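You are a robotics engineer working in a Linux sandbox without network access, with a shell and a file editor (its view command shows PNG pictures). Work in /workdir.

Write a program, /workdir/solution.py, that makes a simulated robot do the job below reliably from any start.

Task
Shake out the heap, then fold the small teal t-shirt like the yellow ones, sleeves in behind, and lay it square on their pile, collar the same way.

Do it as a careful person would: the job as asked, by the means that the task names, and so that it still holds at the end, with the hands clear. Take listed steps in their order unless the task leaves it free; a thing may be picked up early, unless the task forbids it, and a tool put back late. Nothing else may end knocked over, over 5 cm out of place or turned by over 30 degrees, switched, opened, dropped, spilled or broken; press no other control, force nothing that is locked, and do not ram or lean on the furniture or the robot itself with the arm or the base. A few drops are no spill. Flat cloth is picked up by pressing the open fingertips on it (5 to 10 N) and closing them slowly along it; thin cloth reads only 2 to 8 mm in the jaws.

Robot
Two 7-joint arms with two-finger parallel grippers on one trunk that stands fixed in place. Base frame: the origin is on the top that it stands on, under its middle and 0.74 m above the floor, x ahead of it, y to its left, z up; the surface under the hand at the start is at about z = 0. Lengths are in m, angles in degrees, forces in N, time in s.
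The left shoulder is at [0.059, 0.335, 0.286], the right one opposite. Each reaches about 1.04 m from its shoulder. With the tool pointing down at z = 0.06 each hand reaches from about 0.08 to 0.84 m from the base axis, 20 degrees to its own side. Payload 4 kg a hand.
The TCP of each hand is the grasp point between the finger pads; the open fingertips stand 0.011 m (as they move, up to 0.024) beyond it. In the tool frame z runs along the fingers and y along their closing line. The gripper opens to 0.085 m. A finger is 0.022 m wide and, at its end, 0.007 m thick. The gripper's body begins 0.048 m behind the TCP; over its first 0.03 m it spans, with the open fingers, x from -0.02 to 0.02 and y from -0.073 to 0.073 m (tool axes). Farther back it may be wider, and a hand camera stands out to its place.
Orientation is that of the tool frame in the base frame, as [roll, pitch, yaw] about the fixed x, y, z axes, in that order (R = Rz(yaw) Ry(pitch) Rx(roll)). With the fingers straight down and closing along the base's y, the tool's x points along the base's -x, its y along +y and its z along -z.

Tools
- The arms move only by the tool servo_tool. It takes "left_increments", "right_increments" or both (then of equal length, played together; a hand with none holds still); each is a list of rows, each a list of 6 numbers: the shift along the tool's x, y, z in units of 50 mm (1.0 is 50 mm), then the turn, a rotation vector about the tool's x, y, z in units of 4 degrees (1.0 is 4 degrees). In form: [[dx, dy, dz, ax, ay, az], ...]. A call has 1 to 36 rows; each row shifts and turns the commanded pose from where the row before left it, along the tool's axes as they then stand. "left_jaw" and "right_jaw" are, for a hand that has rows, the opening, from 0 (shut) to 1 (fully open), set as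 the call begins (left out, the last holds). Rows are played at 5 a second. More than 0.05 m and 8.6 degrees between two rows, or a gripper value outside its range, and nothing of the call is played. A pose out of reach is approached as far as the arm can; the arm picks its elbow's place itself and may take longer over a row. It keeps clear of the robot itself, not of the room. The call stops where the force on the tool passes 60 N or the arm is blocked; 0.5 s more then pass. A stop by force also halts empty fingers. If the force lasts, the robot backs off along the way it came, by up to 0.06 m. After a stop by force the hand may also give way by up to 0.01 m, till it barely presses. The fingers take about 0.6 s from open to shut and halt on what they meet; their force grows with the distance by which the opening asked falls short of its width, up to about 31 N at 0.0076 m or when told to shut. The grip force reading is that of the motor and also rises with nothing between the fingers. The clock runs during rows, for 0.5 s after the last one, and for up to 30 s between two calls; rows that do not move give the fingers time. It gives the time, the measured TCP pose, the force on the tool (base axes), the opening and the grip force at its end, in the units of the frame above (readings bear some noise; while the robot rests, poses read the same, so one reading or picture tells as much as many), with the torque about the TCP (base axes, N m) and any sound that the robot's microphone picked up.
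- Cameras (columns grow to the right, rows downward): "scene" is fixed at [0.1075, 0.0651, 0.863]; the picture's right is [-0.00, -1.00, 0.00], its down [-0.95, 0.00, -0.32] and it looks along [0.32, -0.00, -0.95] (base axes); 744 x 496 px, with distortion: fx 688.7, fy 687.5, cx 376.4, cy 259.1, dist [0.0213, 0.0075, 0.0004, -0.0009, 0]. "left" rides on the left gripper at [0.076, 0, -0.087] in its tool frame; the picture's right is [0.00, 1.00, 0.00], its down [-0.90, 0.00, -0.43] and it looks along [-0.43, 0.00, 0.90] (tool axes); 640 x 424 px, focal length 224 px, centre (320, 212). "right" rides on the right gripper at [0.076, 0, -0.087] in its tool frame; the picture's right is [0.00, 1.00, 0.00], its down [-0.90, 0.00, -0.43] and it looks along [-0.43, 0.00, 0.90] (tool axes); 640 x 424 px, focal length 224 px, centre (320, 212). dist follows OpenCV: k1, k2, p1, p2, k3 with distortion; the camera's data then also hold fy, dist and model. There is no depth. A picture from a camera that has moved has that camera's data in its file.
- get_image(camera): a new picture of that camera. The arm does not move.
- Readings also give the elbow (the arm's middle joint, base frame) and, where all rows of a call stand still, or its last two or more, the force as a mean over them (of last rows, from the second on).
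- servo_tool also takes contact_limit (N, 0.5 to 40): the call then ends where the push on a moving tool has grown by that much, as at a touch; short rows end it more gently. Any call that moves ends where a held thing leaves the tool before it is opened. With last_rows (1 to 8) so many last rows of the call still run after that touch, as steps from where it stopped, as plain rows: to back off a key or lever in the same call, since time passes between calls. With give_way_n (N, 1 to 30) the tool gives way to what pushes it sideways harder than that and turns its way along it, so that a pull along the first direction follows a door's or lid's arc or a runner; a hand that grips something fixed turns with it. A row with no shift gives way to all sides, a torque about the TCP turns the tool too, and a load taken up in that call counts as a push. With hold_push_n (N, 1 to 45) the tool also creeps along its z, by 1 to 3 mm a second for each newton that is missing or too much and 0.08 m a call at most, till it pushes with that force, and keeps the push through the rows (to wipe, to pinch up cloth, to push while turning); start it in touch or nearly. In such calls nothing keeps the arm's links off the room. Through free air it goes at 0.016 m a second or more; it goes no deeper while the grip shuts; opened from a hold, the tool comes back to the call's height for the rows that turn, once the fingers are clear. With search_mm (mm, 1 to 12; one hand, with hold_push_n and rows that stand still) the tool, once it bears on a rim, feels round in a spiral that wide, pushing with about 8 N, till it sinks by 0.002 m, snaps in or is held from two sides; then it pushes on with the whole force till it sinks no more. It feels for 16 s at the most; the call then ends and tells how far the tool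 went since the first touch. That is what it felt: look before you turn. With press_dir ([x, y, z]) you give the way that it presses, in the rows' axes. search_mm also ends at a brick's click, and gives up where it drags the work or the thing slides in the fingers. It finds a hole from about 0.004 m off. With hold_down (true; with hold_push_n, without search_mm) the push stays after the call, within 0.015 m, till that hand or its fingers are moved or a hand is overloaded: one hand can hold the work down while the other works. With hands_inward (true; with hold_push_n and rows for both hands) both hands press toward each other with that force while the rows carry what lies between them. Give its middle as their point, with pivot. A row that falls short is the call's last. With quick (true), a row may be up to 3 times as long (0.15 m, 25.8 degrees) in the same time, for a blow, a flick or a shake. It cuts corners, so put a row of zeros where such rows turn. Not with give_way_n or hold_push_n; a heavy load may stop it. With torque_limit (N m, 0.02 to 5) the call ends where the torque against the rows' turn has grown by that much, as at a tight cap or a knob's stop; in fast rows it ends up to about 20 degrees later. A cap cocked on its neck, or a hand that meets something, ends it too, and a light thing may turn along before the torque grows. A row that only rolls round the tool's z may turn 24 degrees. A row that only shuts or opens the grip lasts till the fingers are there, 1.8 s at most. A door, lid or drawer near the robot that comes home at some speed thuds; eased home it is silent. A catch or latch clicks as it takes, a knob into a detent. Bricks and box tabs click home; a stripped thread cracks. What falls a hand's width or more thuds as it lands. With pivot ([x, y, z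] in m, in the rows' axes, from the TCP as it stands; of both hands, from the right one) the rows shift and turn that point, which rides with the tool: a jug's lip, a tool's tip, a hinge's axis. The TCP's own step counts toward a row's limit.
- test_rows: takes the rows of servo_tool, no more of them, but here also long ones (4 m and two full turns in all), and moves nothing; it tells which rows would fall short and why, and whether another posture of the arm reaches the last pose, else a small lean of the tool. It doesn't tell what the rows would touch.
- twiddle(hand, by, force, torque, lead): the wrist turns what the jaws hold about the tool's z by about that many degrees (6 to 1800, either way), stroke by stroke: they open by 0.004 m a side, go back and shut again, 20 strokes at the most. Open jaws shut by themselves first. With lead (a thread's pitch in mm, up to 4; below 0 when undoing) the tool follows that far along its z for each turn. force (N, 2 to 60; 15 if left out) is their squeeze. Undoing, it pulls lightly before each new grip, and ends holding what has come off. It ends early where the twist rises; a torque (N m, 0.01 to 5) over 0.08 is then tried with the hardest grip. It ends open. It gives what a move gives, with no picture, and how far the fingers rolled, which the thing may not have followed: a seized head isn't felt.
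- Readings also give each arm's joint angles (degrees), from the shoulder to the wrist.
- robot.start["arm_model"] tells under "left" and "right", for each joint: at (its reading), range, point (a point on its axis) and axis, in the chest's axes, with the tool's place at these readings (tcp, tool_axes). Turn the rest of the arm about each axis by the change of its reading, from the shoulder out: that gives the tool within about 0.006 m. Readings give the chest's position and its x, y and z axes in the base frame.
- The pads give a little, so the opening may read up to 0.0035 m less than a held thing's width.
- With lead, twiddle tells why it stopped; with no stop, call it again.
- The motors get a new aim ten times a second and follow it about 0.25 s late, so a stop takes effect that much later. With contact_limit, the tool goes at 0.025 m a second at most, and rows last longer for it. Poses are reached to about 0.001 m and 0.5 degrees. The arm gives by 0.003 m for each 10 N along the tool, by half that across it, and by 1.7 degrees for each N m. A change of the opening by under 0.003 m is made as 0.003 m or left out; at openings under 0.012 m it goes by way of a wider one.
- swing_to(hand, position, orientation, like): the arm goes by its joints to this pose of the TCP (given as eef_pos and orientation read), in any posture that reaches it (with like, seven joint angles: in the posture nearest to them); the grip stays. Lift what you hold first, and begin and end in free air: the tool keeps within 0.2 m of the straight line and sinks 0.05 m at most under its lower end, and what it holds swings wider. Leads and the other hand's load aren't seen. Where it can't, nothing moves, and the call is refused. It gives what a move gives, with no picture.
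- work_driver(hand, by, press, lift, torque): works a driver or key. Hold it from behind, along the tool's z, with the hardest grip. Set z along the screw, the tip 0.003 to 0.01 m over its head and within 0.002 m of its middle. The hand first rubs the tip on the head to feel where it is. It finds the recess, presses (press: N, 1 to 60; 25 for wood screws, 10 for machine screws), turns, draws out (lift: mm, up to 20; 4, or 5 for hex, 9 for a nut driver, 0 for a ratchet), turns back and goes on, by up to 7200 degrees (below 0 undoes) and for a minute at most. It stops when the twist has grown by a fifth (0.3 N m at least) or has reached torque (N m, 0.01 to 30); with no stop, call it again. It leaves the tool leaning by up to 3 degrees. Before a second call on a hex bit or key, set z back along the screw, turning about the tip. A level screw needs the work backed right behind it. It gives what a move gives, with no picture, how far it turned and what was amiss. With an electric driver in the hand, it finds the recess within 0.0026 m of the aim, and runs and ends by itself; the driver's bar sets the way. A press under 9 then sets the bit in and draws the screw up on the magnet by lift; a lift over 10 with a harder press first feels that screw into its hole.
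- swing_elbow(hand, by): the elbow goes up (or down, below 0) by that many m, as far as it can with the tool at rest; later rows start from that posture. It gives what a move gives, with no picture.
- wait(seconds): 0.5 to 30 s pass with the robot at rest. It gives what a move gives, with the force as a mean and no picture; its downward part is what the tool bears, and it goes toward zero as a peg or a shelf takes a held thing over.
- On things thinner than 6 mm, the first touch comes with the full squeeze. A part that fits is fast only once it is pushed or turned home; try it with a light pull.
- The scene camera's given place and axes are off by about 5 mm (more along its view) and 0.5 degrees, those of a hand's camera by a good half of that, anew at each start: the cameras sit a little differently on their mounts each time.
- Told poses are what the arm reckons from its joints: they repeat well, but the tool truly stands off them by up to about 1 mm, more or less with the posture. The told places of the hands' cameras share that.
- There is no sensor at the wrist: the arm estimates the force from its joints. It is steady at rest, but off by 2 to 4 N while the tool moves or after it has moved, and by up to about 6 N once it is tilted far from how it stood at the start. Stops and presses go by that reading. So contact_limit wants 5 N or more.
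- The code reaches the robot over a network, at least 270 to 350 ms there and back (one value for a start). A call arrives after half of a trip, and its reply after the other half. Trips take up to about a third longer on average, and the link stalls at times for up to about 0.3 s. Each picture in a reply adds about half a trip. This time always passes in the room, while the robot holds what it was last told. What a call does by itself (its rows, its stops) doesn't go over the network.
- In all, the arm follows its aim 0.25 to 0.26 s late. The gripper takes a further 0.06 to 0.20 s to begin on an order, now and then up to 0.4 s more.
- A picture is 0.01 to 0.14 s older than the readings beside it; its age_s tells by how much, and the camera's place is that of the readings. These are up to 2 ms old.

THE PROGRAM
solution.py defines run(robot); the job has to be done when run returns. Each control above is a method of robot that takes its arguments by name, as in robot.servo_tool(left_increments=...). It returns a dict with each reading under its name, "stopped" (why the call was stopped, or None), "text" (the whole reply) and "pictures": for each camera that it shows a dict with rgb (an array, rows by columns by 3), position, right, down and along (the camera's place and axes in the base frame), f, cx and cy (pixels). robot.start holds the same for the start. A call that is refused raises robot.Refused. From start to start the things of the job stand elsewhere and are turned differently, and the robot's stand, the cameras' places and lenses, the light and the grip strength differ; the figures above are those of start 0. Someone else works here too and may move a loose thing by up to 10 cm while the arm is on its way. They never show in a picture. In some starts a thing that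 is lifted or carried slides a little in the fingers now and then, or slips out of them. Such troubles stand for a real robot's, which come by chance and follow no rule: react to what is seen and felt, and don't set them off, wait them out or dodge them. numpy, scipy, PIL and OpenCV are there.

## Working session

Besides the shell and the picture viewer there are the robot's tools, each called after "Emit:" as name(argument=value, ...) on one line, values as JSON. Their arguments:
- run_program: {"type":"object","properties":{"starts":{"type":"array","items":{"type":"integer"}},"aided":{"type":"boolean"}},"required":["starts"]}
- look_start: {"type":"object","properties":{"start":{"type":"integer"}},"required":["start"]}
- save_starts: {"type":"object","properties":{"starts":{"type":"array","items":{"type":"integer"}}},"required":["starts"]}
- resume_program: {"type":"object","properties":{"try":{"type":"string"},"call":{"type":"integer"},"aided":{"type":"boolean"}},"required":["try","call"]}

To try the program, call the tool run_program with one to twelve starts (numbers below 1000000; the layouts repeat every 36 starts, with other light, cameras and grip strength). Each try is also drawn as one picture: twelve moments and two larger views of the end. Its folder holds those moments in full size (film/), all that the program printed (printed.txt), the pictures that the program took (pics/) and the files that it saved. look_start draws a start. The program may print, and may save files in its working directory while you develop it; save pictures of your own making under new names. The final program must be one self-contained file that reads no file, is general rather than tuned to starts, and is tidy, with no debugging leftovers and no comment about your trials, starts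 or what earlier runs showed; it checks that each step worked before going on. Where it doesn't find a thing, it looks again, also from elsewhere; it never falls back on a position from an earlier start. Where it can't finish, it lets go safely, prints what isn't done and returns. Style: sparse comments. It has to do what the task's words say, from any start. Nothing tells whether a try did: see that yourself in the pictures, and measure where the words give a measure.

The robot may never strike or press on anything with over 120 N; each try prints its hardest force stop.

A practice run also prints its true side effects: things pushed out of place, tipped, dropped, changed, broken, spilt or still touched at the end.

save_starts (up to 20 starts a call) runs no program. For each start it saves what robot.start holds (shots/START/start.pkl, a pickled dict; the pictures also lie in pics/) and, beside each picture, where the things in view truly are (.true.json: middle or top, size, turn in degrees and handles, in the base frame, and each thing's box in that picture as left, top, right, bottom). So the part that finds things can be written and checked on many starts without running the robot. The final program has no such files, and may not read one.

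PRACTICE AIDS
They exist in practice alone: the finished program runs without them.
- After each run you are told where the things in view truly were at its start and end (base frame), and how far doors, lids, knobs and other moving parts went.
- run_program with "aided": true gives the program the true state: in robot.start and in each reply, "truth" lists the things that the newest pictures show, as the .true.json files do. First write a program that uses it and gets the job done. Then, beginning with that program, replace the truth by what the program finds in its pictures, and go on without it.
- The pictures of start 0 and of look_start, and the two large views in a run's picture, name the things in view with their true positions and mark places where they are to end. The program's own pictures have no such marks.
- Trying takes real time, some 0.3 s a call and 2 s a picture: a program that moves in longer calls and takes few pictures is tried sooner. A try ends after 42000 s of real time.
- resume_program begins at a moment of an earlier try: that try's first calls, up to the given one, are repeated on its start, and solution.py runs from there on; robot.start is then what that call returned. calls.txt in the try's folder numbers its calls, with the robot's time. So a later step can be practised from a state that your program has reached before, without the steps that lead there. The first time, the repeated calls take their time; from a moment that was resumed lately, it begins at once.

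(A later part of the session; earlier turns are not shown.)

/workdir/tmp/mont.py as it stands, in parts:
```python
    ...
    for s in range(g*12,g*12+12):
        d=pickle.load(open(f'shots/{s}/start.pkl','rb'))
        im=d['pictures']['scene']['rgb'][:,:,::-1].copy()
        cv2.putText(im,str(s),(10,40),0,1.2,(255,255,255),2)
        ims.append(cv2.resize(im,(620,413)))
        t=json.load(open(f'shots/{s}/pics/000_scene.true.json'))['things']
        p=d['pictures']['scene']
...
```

View /workdir/tmp/m0.jpg

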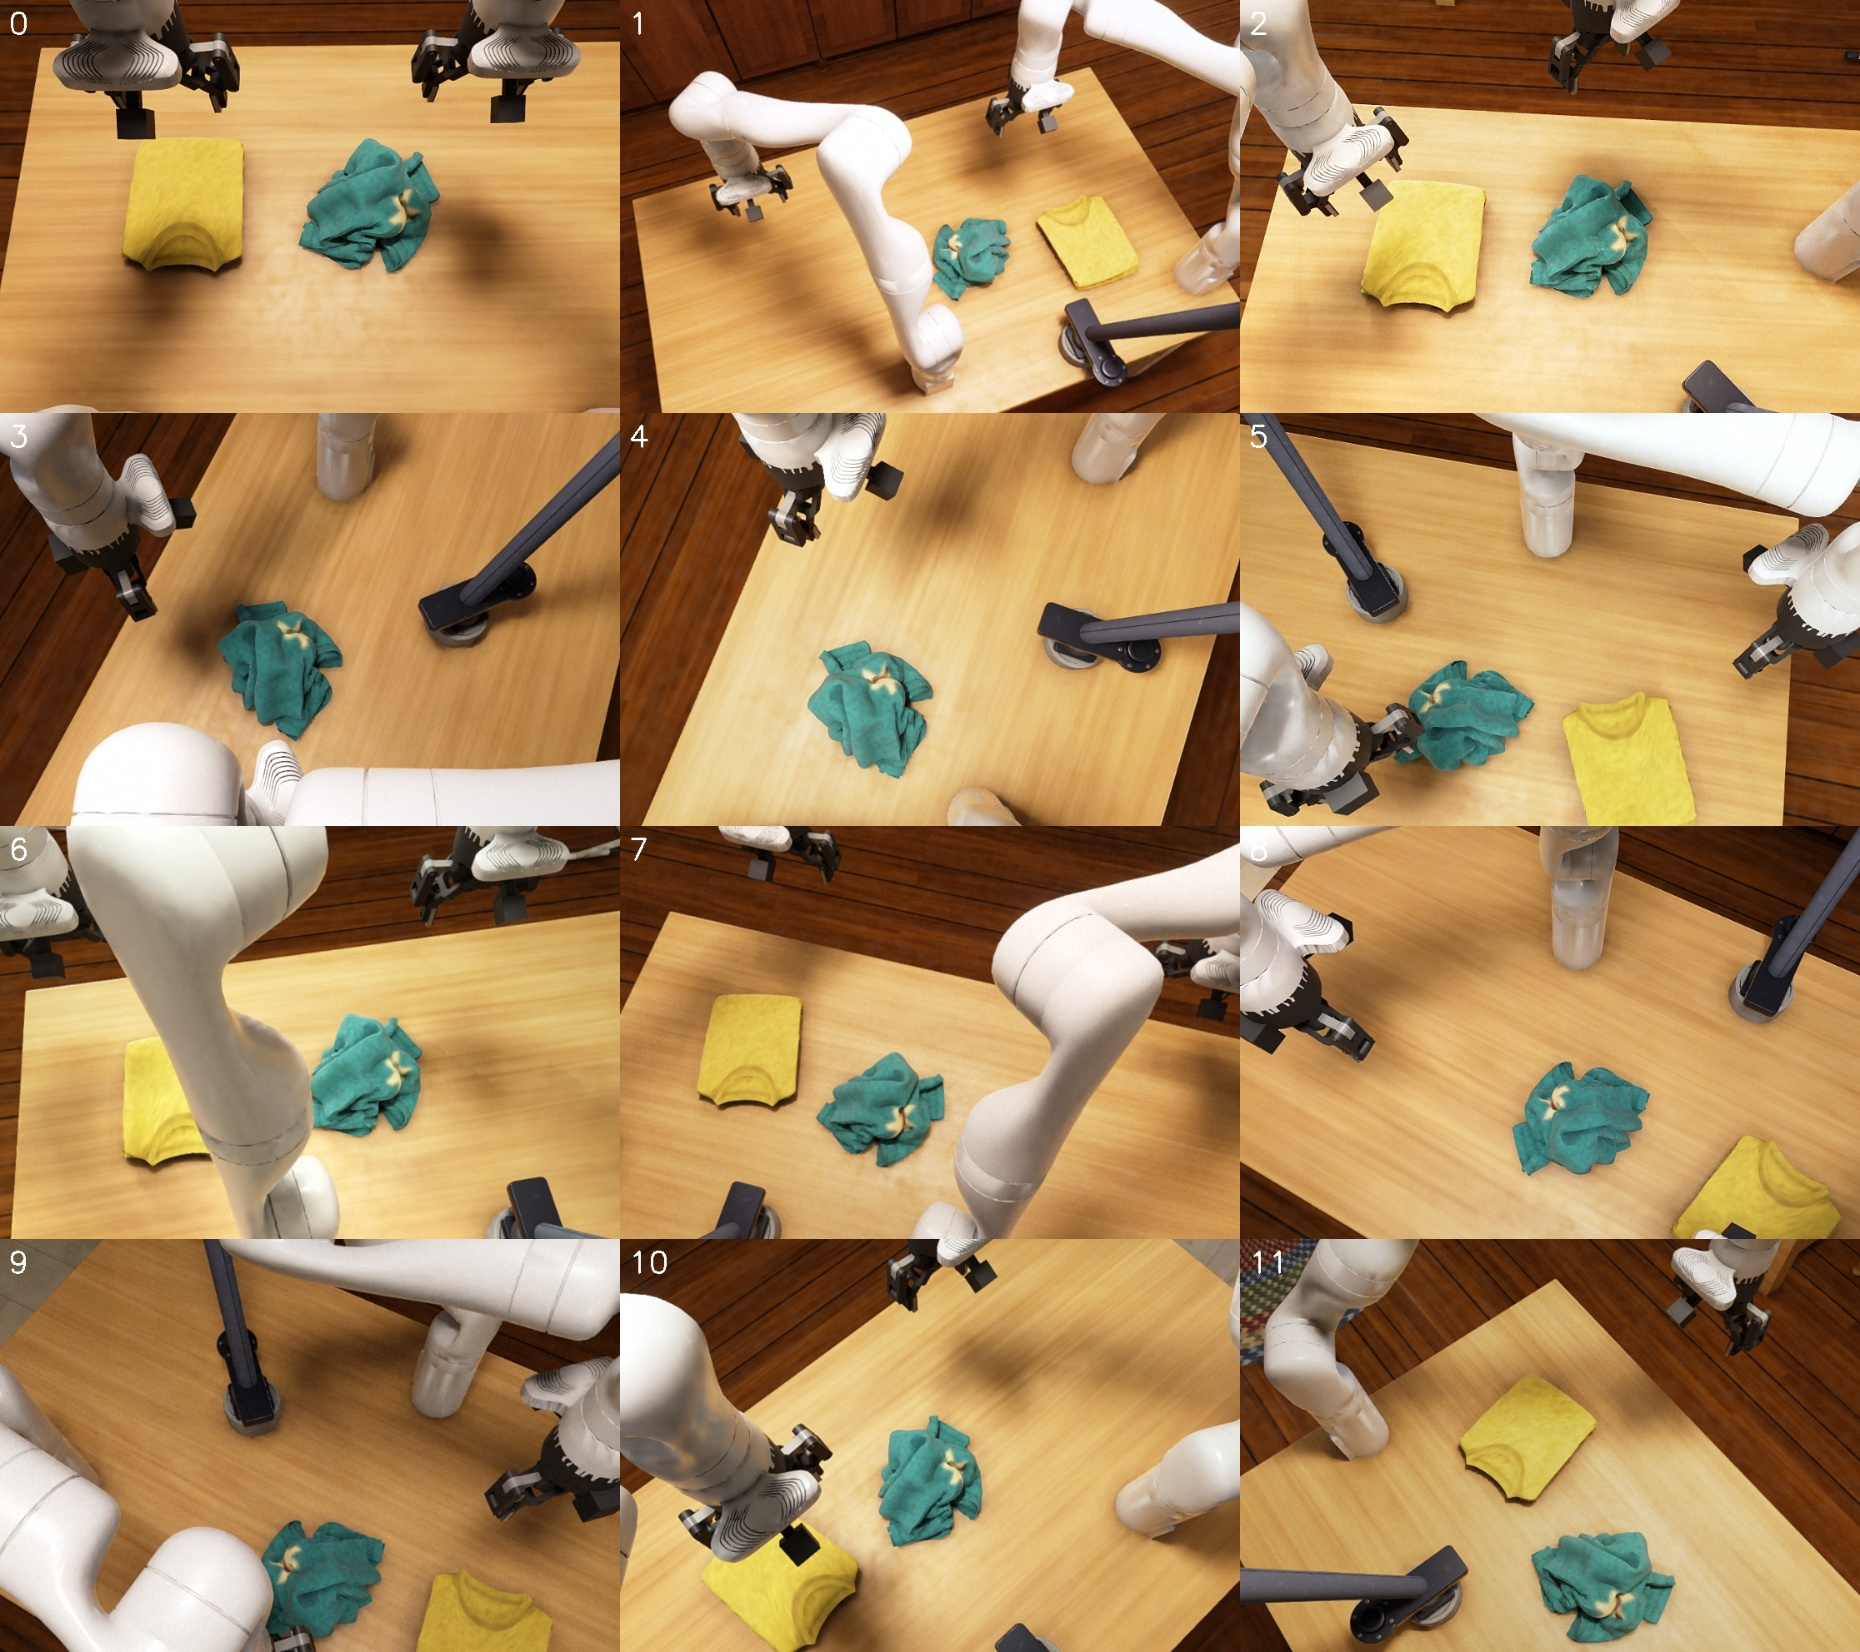

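View /workdir/tmp/m1.jpg

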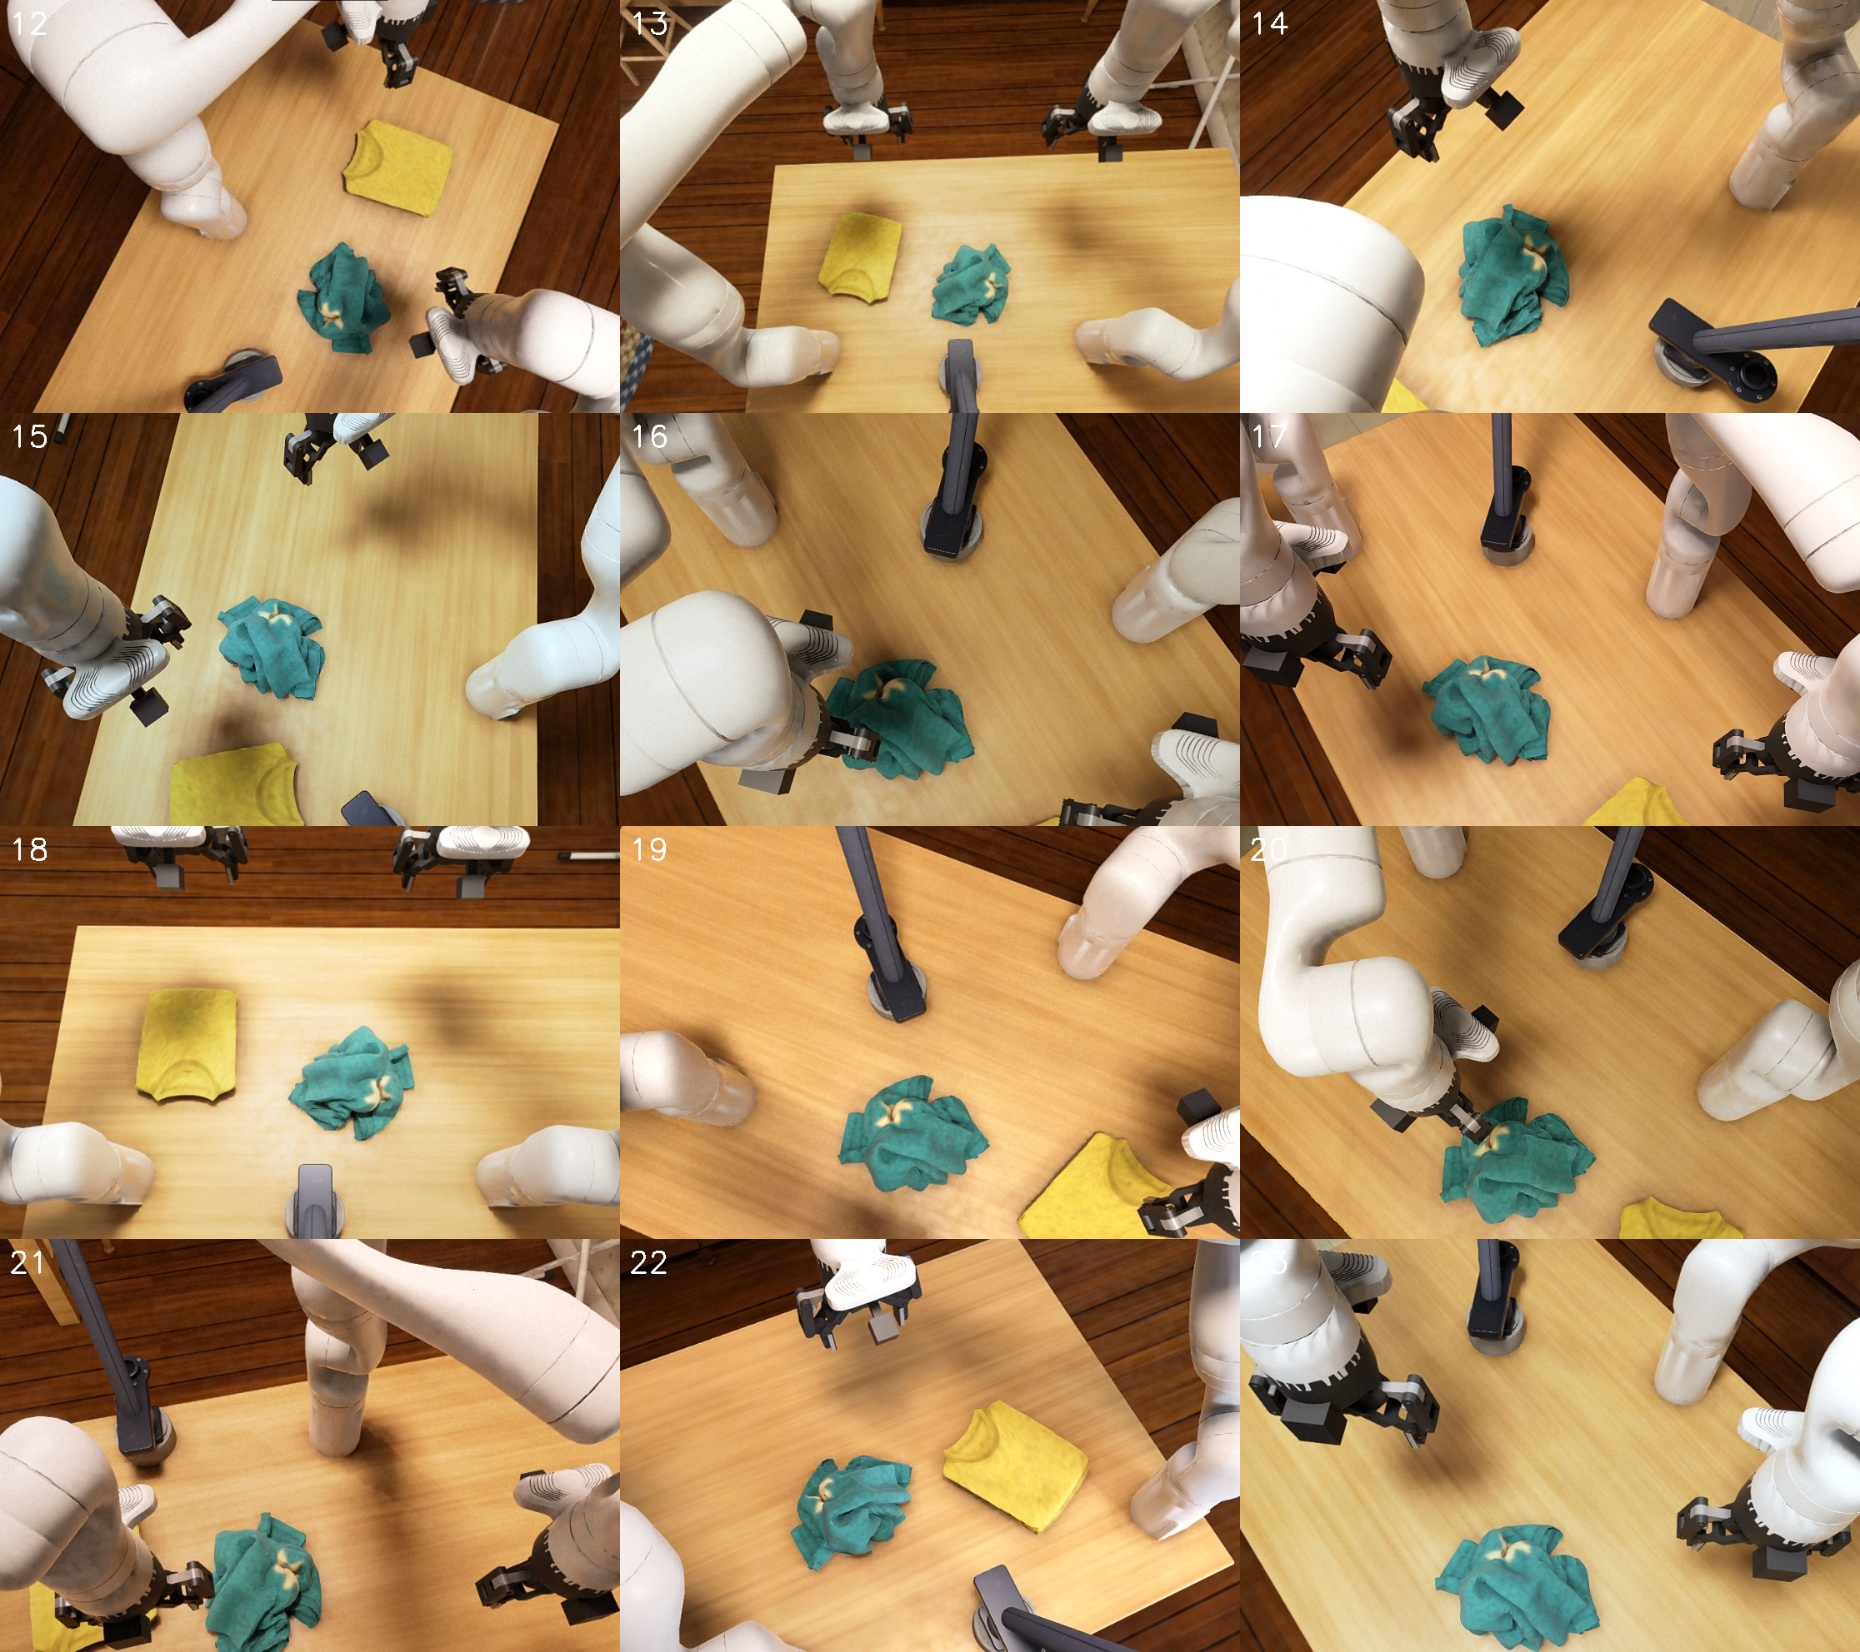

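View /workdir/tmp/m2.jpg

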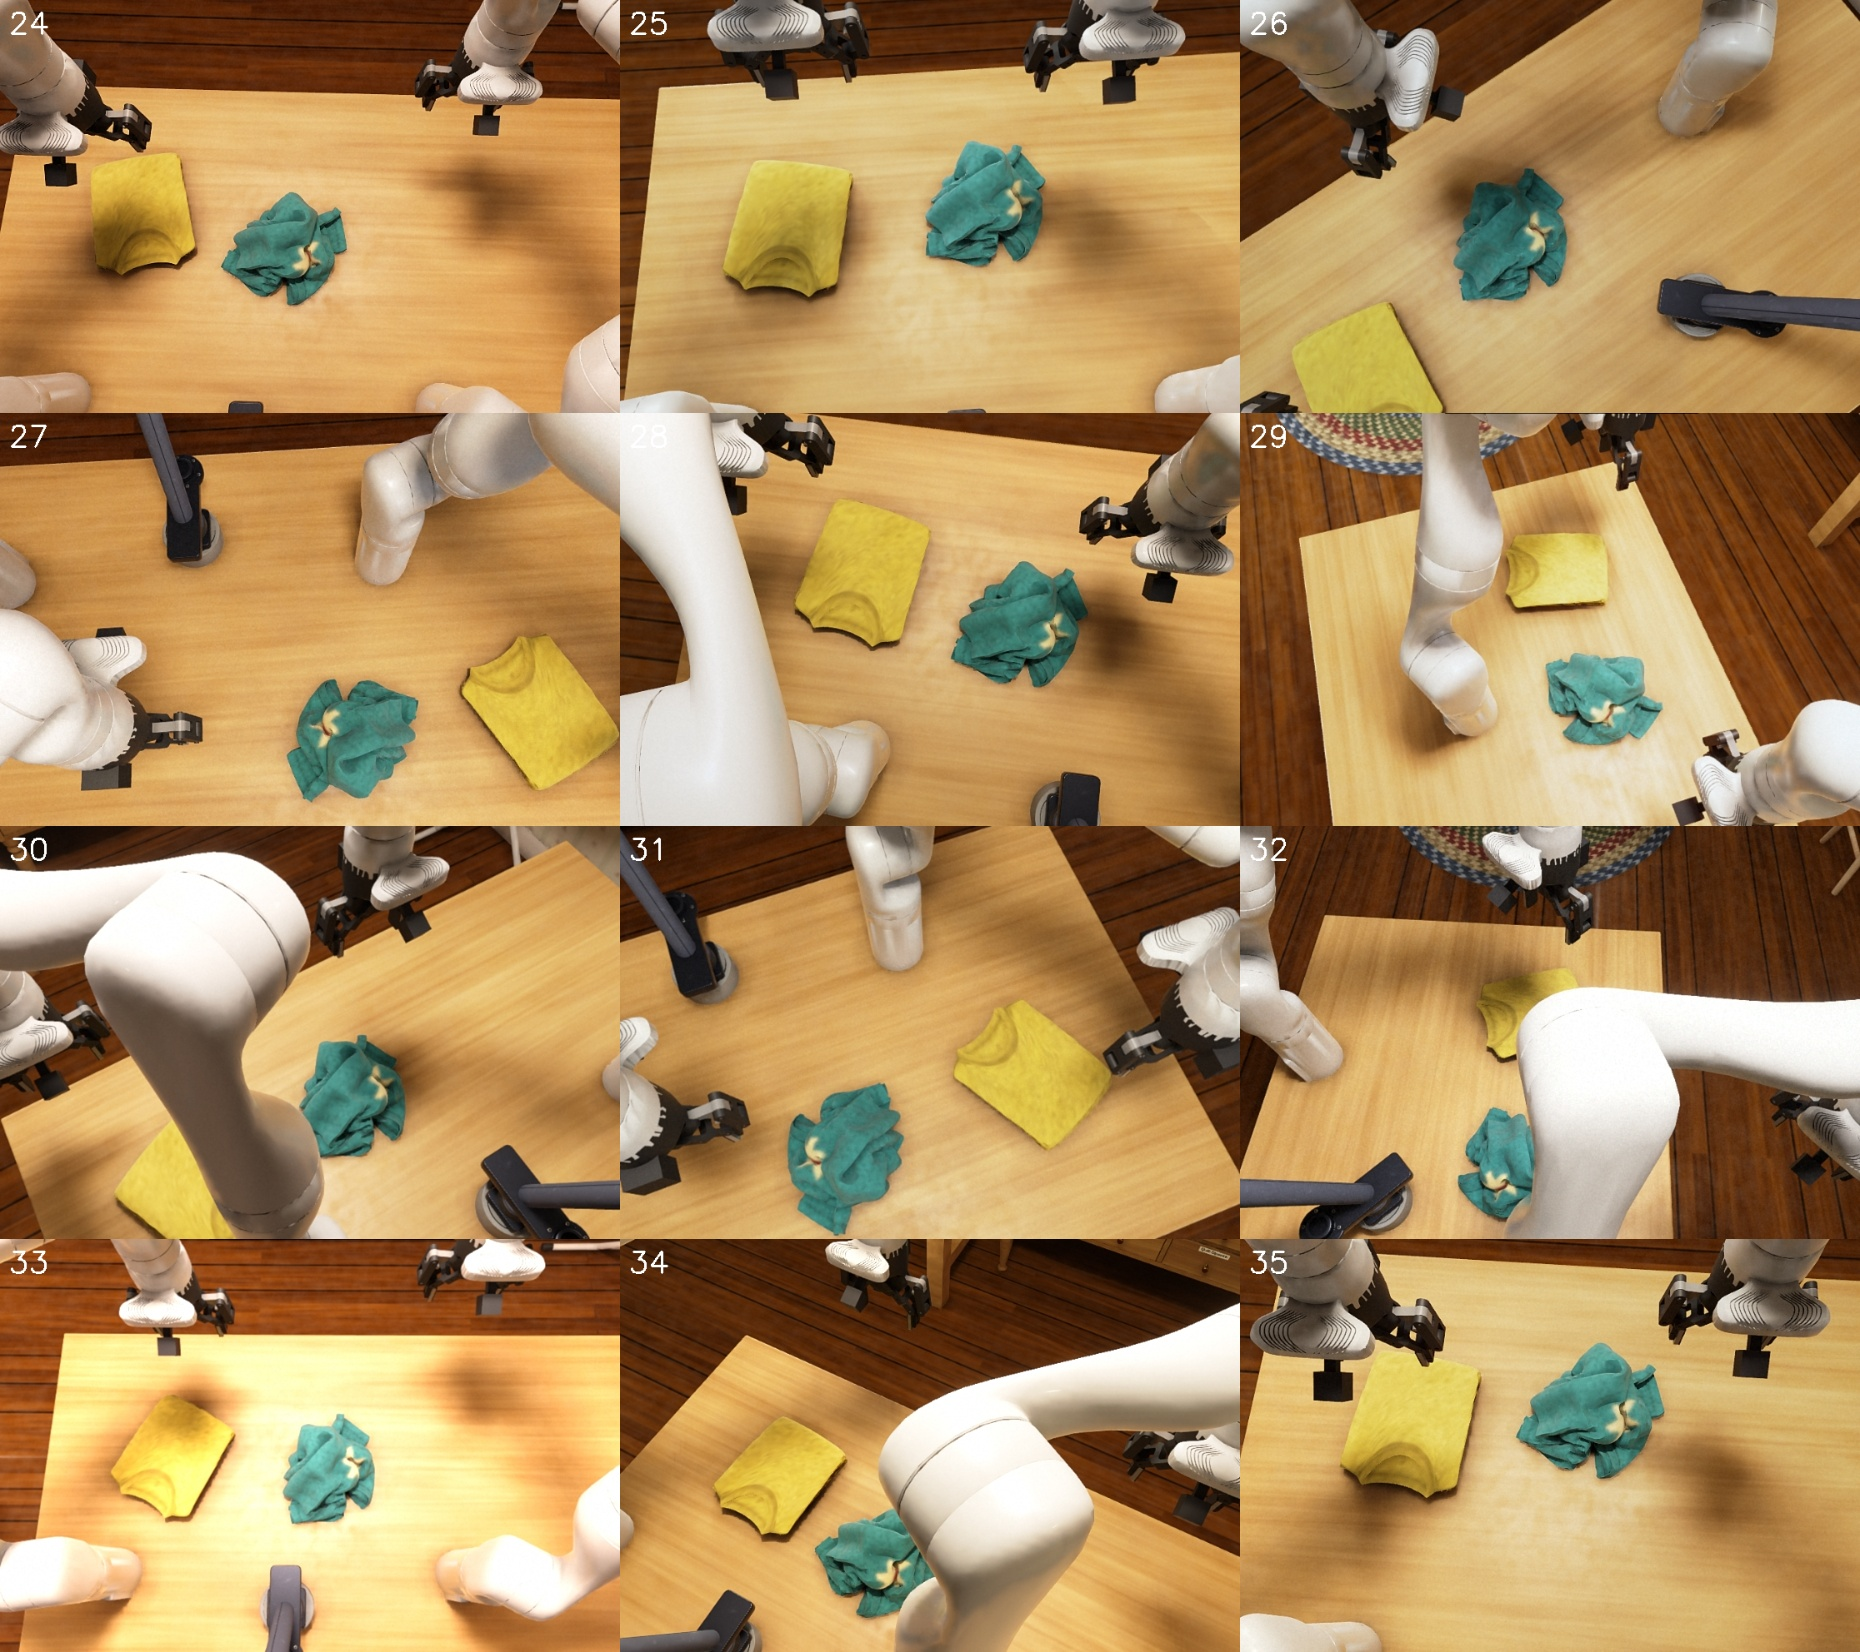

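```bash
cd /workdir; cat > tmp/geo.py <<'E'
import numpy as np,cv2
def project(p,P):
    P=np.asarray(P,float); d=P-np.asarray(p['position'])
    z=d@np.asarray(p['along']); x=d@np.asarray(p['right'])/z; y=d@np.asarray(p['down'])/z
    if p.get('dist') is not None:
        k1,k2,p1,p2,k3=p['dist']; r=x*x+y*y; g=1+k1*r+k2*r*r+k3*r**3
        x,y=x*g+2*p1*x*y+p2*(r+2*x*x),y*g+p1*(r+2*y*y)+2*p2*x*y
        x=np.where(r>1.5,1e3,x)
    u=p['f']*x+p['cx']; v=p.get('fy',p['f'])*y+p['cy']
    return np.stack([np.where(z>0.01,u,-1e4),v],-1)
def ortho(p,x0=-0.3,x1=0.9,y0=-0.8,y1=0.9,res=0.003,z=0):
    xs=np.arange(x1,x0,-res); ys=np.arange(y1,y0,-res)
    X,Y=np.meshgrid(xs,ys,indexing='ij')
    uv=project(p,np.stack([X,Y,0*X+z],-1)).astype(np.float32)
    return cv2.remap(np.ascontiguousarray(p['rgb']),uv[...,0],uv[...,1],cv2.INTER_LINEAR)
E
cat > tmp/m2.py <<'E'
import pickle,json,numpy as np,cv2
from geo import *
ims=[]
for s in range(36):
    d=pickle.load(open(f'shots/{s}/start.pkl','rb'))
    o=None
    for c in ['scene','left','right']:
        a=ortho(d['pictures'][c],res=0.005,x0=-0.4,x1=1.0,y0=-0.9,y1=0.9)
        if o is None:o=a
        else:
            m=(o.sum(2)<200)&(a.sum(2)>o.sum(2)); o[m]=a[m]
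    o=o[:,:,::-1].copy()
    for (x,y) in [(0,0),(.06,.33),(.06,-.33)]: cv2.circle(o,(int((0.9-y)/.005),int((1-x)/.005)),9,(0,0,255),2)
    cv2.putText(o,str(s),(5,25),0,.8,(255,255,255),2)
    ims.append(o)
    t=json.load(open(f'shots/{s}/pics/000_scene.true.json'))['things'][0]
    c=np.array(t['centre']);oc=np.array(t['own_corners']+[t['neck']])-[c[0],c[1],0]
    a=np.arctan2(oc[3,1],oc[3,0]);R=np.array([[np.cos(a),np.sin(a),0],[-np.sin(a),np.cos(a),0],[0,0,1]])
    print(s,round(np.degrees(a)),np.round(oc@R.T*1000).astype(int).tolist(), d['arm_model']['left']['point'][1],d['chest position'],d['pictures']['left']['f'])
cv2.imwrite('tmp/m0.jpg',np.vstack([np.hstack(ims[i*6:i*6+6]) for i in range(6)]))
E
python3 tmp/m2.py
```

```text
0 -82 [[-2, 34, 8], [-16, 11, 1], [-98, -33, 1], [104, 0, 2], [5, -46, 2]] [0.0587, 0.3352, 0.0] [0.0002, 0.0, 0.2859] 223.9
1 99 [[-2, 34, 8], [-16, 11, 1], [-98, -33, 1], [104, 0, 2], [6, -46, 2]] [0.0588, 0.3352, 0.0] [-0.0001, 0.0002, 0.2858] 223.9
2 -114 [[-3, 34, 8], [-16, 11, 1], [-98, -33, 1], [104, 0, 2], [5, -46, 2]] [0.0587, 0.3352, 0.0] [0.0, 0.0, 0.286] 223.9
3 -120 [[-3, 33, 8], [-16, 10, 1], [-98, -35, 1], [103, 0, 2], [6, -47, 2]] [0.0606, 0.3353, 0.0] [-0.0001, -0.0, 0.2856] 223.9
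4 -67 [[-3, 34, 8], [-16, 11, 1], [-99, -33, 1], [103, 0, 2], [4, -46, 2]] [0.0605, 0.3354, 0.0] [-0.0001, -0.0003, 0.2856] 223.9
5 -130 [[-3, 33, 8], [-16, 10, 1], [-98, -34, 1], [104, 0, 2], [5, -47, 2]] [0.0633, 0.3342, 0.0] [-0.0, -0.0001, 0.2859] 223.9
6 -77 [[-3, 33, 8], [-16, 11, 1], [-98, -33, 1], [104, 0, 2], [6, -46, 2]] [0.0593, 0.3353, 0.0] [0.0001, -0.0001, 0.286] 223.9
7 -87 [[-2, 33, 8], [-16, 10, 1], [-98, -34, 1], [104, 0, 2], [6, -47, 2]] [0.0621, 0.3349, 0.0] [0.0002, 0.0, 0.2859] 223.9
8 -58 [[-3, 33, 8], [-17, 11, 1], [-99, -33, 1], [103, 0, 2], [5, -46, 2]] [0.062, 0.335, 0.0] [0.0001, 0.0, 0.2859] 223.9
9 -96 [[-4, 34, 8], [-16, 10, 1], [-99, -34, 1], [103, 0, 2], [5, -47, 2]] [0.0549, 0.3282, 0.0] [-0.0, -0.0, 0.2857] 223.9
10 -87 [[-2, 33, 8], [-15, 10, 1], [-98, -34, 1], [104, 0, 2], [5, -47, 2]] [0.0612, 0.3352, 0.0] [0.0001, -0.0, 0.2859] 223.9
11 -77 [[-2, 34, 8], [-15, 11, 1], [-98, -33, 1], [105, 0, 2], [5, -46, 2]] [0.0625, 0.3348, 0.0] [-0.0001, 0.0002, 0.2859] 223.9
12 -127 [[-3, 33, 8], [-16, 11, 1], [-98, -34, 1], [104, 0, 2], [5, -46, 2]] [0.062, 0.335, 0.0] [0.0003, 0.0, 0.2858] 223.9
13 -73 [[-3, 34, 8], [-16, 11, 1], [-99, -34, 1], [103, 0, 2], [5, -46, 2]] [0.0598, 0.3354, 0.0] [0.0, 0.0, 0.2858] 223.9
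14 -91 [[-2, 33, 8], [-16, 10, 1], [-98, -34, 1], [104, 0, 2], [5, -47, 2]] [0.062, 0.335, 0.0] [-0.0001, -0.0001, 0.2857] 223.9
15 -19 [[-3, 34, 8], [-16, 11, 1], [-99, -33, 1], [103, 0, 2], [5, -46, 2]] [0.0613, 0.3352, 0.0] [-0.0002, -0.0002, 0.2858] 223.9
16 -116 [[-3, 34, 8], [-16, 11, 1], [-98, -34, 1], [104, 0, 2], [5, -47, 2]] [0.0646, 0.3272, 0.0] [0.0, -0.0001, 0.2857] 223.9
17 -140 [[-3, 34, 8], [-16, 11, 1], [-99, -34, 1], [104, 0, 2], [5, -46, 2]] [0.0629, 0.3345, 0.0] [-0.0001, -0.0001, 0.2859] 223.9
18 -95 [[-2, 34, 8], [-16, 11, 1], [-98, -34, 1], [103, 0, 2], [5, -47, 2]] [0.0592, 0.3353, 0.0] [0.0, -0.0001, 0.2859] 223.9
19 -137 [[-3, 33, 8], [-16, 11, 1], [-99, -33, 1], [103, 0, 2], [4, -47, 2]] [0.0576, 0.3348, 0.0] [0.0002, 0.0, 0.2856] 223.9
20 -63 [[-3, 34, 8], [-16, 10, 1], [-99, -34, 1], [103, 0, 2], [4, -47, 2]] [0.0594, 0.3353, 0.0] [0.0001, 0.0, 0.2856] 223.9
21 125 [[-3, 34, 8], [-16, 10, 1], [-99, -34, 1], [103, 0, 2], [5, -47, 2]] [0.0627, 0.3347, 0.0] [-0.0001, 0.0, 0.2859] 223.9
22 85 [[-3, 34, 8], [-16, 11, 1], [-98, -35, 1], [103, 0, 2], [5, -47, 2]] [0.0596, 0.3354, 0.0] [-0.0, 0.0001, 0.2858] 223.9
23 -126 [[-2, 34, 8], [-16, 12, 1], [-99, -32, 1], [104, 0, 2], [4, -46, 2]] [0.0554, 0.3328, 0.0] [0.0, -0.0001, 0.2859] 223.9
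24 -92 [[-2, 33, 8], [-15, 10, 1], [-98, -35, 1], [104, 0, 2], [6, -47, 2]] [0.059, 0.3353, 0.0] [0.0002, 0.0001, 0.2858] 223.9
25 -73 [[-2, 34, 8], [-15, 11, 1], [-98, -33, 1], [104, 0, 2], [5, -47, 2]] [0.0594, 0.3353, 0.0] [0.0002, -0.0001, 0.2858] 223.9
26 -135 [[-2, 35, 8], [-16, 11, 1], [-98, -32, 1], [104, 0, 2], [5, -47, 2]] [0.0573, 0.3347, 0.0] [-0.0002, -0.0002, 0.2859] 223.9
27 -82 [[-2, 34, 8], [-16, 11, 1], [-98, -33, 1], [104, 0, 2], [5, -46, 2]] [0.0581, 0.335, 0.0] [0.0001, 0.0001, 0.286] 223.9
28 -76 [[-2, 33, 8], [-16, 11, 1], [-98, -33, 1], [104, 0, 2], [5, -47, 2]] [0.0605, 0.3353, 0.0] [0.0, 0.0, 0.2857] 223.9
29 -68 [[-3, 33, 8], [-16, 11, 1], [-98, -34, 1], [103, 0, 2], [5, -47, 2]] [0.0574, 0.3347, 0.0] [0.0001, 0.0002, 0.2857] 223.9
30 -83 [[-2, 34, 8], [-16, 11, 1], [-98, -33, 1], [104, 0, 2], [5, -46, 2]] [0.0606, 0.3353, 0.0] [-0.0, -0.0, 0.2856] 223.9
31 -64 [[-3, 34, 8], [-16, 11, 1], [-99, -33, 1], [103, 0, 2], [4, -46, 2]] [0.0599, 0.3354, 0.0] [-0.0002, -0.0, 0.2858] 223.9
32 -129 [[-3, 34, 8], [-15, 11, 1], [-98, -34, 1], [104, 0, 2], [6, -47, 2]] [0.0622, 0.3349, 0.0] [-0.0001, 0.0, 0.2859] 223.9
33 -53 [[-3, 34, 8], [-16, 11, 1], [-99, -34, 1], [103, 0, 2], [4, -47, 2]] [0.0593, 0.3353, 0.0] [-0.0001, -0.0, 0.2857] 223.9
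34 -91 [[-3, 33, 8], [-15, 11, 1], [-98, -35, 1], [104, 0, 2], [6, -47, 2]] [0.0627, 0.3346, 0.0] [-0.0001, -0.0, 0.2858] 223.9
35 -88 [[-2, 33, 8], [-16, 10, 1], [-98, -34, 1], [104, 0, 2], [6, -47, 2]] [0.0561, 0.3337, 0.0] [0.0001, -0.0, 0.2858] 223.9
```

View /workdir/tmp/m0.jpg

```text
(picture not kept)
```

```bash
cd /workdir; mkdir -p src; cat > src/base0.py <<'E'
import time, pickle
import numpy as np
import cv2
from scipy.spatial.transform import Rotation as Rot

HANDS = ("left", "right")

def down(yaw, lean=0.0, toward=0.0):
    a = np.radians(yaw)
    R = np.array([[np.cos(a), np.sin(a), 0], [np.sin(a), -np.cos(a), 0], [0, 0, -1.0]])
    t = np.radians(toward)
    return Rot.from_rotvec(np.radians(lean) * np.array([np.sin(t), -np.cos(t), 0])).as_matrix() @ R

class Bot:
    def __init__(s, robot):
        s.r = robot; s.n = 0
        s.take(robot.start)
    def take(s, rep):
        s.last = rep
        s.p = {h: np.array(rep[h + "_eef_pos"]) for h in HANDS}
        s.R = {h: Rot.from_euler("xyz", rep[h + "_orientation"], degrees=True).as_matrix() for h in HANDS}
        return rep
    def log(s, tag, t0):
        r = s.last
        print(tag, "t", r["time_s"], "real %.1f" % (time.time() - t0), r["stopped"], *[(r[h+"_eef_pos"], r[h+"_contact_force"], r[h+"_width"]) for h in HANDS], list(r.get("pictures", {})), flush=True)
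    def play(s, paths, jaw={}, **kw):
        n = max(len(v) for v in paths.values())
        rows = {}
        for h, path in paths.items():
            p, R = s.p[h], s.R[h]; rows[h] = []
            for q, S in path:
                rows[h].append([*map(float, R.T @ (q - p) / 0.05), *map(float, Rot.from_matrix(R.T @ S).as_rotvec(degrees=True) / 4)])
                p, R = np.array(q), S
        for i in range(0, n, 36):
            t0 = time.time()
            a = {h + "_increments": rows[h][i:i + 36] for h in rows}
            a.update({h + "_jaw": v for h, v in jaw.items()})
            s.take(s.r.servo_tool(**a, **kw)); s.log("servo %d" % min(36, n - i), t0)
            if s.last["stopped"]: break
        return s.last
    def move(s, step=0.045, jaw={}, turn=8, kw={}, **goals):
        goals = {h: (np.array(g[0], float), s.R[h] if g[1] is None else g[1]) for h, g in goals.items()}
        n = 1
        for h, (q, S) in goals.items():
            n = max(n, int(np.ceil(np.linalg.norm(q - s.p[h]) / step)), int(np.ceil(np.degrees(Rot.from_matrix(s.R[h].T @ S).magnitude()) / turn)))
        paths = {}
        for h, (q, S) in goals.items():
            w = Rot.from_matrix(s.R[h].T @ S).as_rotvec()
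            paths[h] = [(s.p[h] + (q - s.p[h]) * t, s.R[h] @ Rot.from_rotvec(w * t).as_matrix()) for t in np.arange(1, n + 1) / n]
        return s.play(paths, jaw, **kw)
    def still(s, hands, n, jaw=None, **kw):
        return s.play({h: [(s.p[h], s.R[h])] * n for h in hands}, {} if jaw is None else {h: jaw for h in hands}, **kw)
    def look(s, cam):
        t0 = time.time()
        rep = s.r.get_image(camera=cam)
        print("look", cam, "real %.1f" % (time.time() - t0), [t for t in rep.get("truth", []) if "teal" in t["name"]], flush=True)
        return rep["pictures"][cam]
E
cat > src/e1.py <<'E'
def run(robot):
    b = Bot(robot)
    b.move(left=([0.42,0.27,0.17],down(180)), right=([0.42,-0.02,0.19],down(180)))
    print(b.last["text"])
    b.look("left"); b.look("right")
    b.move(left=([0.36,0.10,0.15],down(120)), right=([0.42,-0.14,0.15],down(-100)))
    b.look("left"); b.look("right")
    print(b.last["text"])
    b.move(left=([0.366,0.064,0.035],down(120)), right=([0.42,-0.112,0.035],down(-100)), jaw=dict(left=.5,right=.5))
    b.look("left"); b.look("right")
    b.still(HANDS, 8, hold_push_n=7)
    print(b.last["text"])
    b.still(HANDS, 5, jaw=0, hold_push_n=7)
    print(b.last["text"])
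    b.look("left"); b.look("right")
    b.move(left=([0.39,0.06,0.5],down(90)), right=([0.39,-0.2,0.5],down(-90)))
    b.look("scene");b.look("left"); b.look("right")
E
cat src/base0.py src/e1.py > solution.py
```

```text
(no output)
```

Emit:
run_program(starts=[0], aided=true)

```text
start 0: the program ran to its end; ended at 26 s after 17 calls; force stops 0; side effects: child tee is still touched; picture: runs/004_start0/film.png
truly, at the start (base frame, m): small teal t-shirt middle [0.406, -0.019, 0.031], its own corners (two of the hem, then the upper outer ends) [[0.439, -0.012, 0.008], [0.415, -0.002, 0.001], [0.36, 0.074, 0.001], [0.42, -0.122, 0.002]], the middle of its top edge [0.361, -0.03, 0.002], 21% lying open; folded yellow t-shirt middle [0.414, 0.267, 0.031], turned 88.0 degrees; folded yellow t-shirt middle [0.415, 0.277, 0.01], turned 86.0 degrees
truly, at the end (base frame, m): small teal t-shirt middle [0.402, -0.052, 0.249], its own corners (two of the hem, then the upper outer ends) [[0.41, -0.11, 0.054], [0.436, 0.095, 0.15], [0.39, 0.08, 0.337], [0.399, -0.176, 0.306]], the middle of its top edge [0.385, -0.1, 0.186], 16% lying open; folded yellow t-shirt middle [0.414, 0.267, 0.031], turned 88.0 degrees; folded yellow t-shirt middle [0.415, 0.277, 0.01], turned 86.0 degrees
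tion: [-179.8, 0.4, -99.9]
right_contact_force: [-0.7, -0.2, 7.2]
right_mean force: [-0.74, -0.01, 7.21]
right_wrist_torque: [0.2, -0.01, 0.02]
right_width: 0.0031
right_grip_force: 31.1
right_joint angles: [-9.9, 68.7, -74.5, 110.2, 74.4, 68.6, 165.7]
right_elbow: [0.4421, -0.4069, 0.445]
left joints allow a turn about the tool's z of: [40.0, -360.0]
right joints allow a turn about the tool's z of: [360.0, -10.0]
chest position: [0.0002, 0.0, 0.2859]
chest axes: [[1.0, 0.0, 0.0002], [0.0, 1.0, 0.0], [-0.0002, 0.0, 1.0]]
look left real 5.3 [{'name': 'small teal t-shirt', 'centre': [0.41, -0.019, 0.028], 'corners': [[0.324, -0.083, 0.005], [0.484, -0.122, 0.022], [0.473, 0.04, 0.002], [0.348, 0.085, 0.02]], 'top_z': 0.098, 'own_corners': [[0.442, -0.012, 0.008], [0.417, -0.002, 0.001], [0.366, 0.08, 0.001], [0.416, -0.119, 0.003]], 'lies_open': 0.2, 'neck': [0.363, -0.036, 0.002]}]
look right real 6.9 [{'name': 'small teal t-shirt', 'centre': [0.41, -0.019, 0.028], 'corners': [[0.324, -0.083, 0.005], [0.484, -0.122, 0.022], [0.473, 0.04, 0.002], [0.348, 0.085, 0.02]], 'top_z': 0.098, 'own_corners': [[0.442, -0.012, 0.008], [0.417, -0.002, 0.001], [0.366, 0.08, 0.001], [0.416, -0.119, 0.003]], 'lies_open': 0.2, 'neck': [0.363, -0.036, 0.002]}]
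servo 11 t 24.0 real 26.2 None ([0.3834, 0.0619, 0.3676], [-0.2, 1.8, -2.6], 0.0065) ([0.4005, -0.1684, 0.3316], [-0.2, -0.1, -1.5], 0.0031) []
look scene real 3.5 [{'name': 'small teal t-shirt', 'centre': [0.402, -0.053, 0.249], 'corners': [[0.376, 0.09, 0.357], [0.401, -0.185, 0.293], [0.449, -0.18, 0.265], [0.448, 0.09, 0.149]], 'top_z': 0.367, 'own_corners': [[0.412, -0.118, 0.054], [0.438, 0.095, 0.149], [0.39, 0.08, 0.336], [0.399, -0.176, 0.306]], 'lies_open': 0.16, 'neck': [0.386, -0.1, 0.186]}]
look left real 4.9 [{'name': 'small teal t-shirt', 'centre': [0.402, -0.053, 0.249], 'corners': [[0.376, 0.09, 0.357], [0.401, -0.185, 0.293], [0.448, -0.18, 0.265], [0.447, 0.094, 0.15]], 'top_z': 0.368, 'own_corners': [[0.413, -0.112, 0.054], [0.437, 0.098, 0.15], [0.39, 0.08, 0.337], [0.399, -0.176, 0.306]], 'lies_open': 0.16, 'neck': [0.385, -0.1, 0.186]}]
look right real 5.8 [{'name': 'small teal t-shirt', 'centre': [0.401, -0.053, 0.249], 'corners': [[0.376, 0.09, 0.357], [0.372, -0.156, 0.203], [0.448, -0.18, 0.265], [0.448, 0.089, 0.149]], 'top_z': 0.368, 'own_corners': [[0.408, -0.112, 0.054], [0.437, 0.094, 0.149], [0.39, 0.08, 0.337], [0.399, -0.176, 0.306]], 'lies_open': 0.15, 'neck': [0.384, -0.1, 0.186]}]
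```

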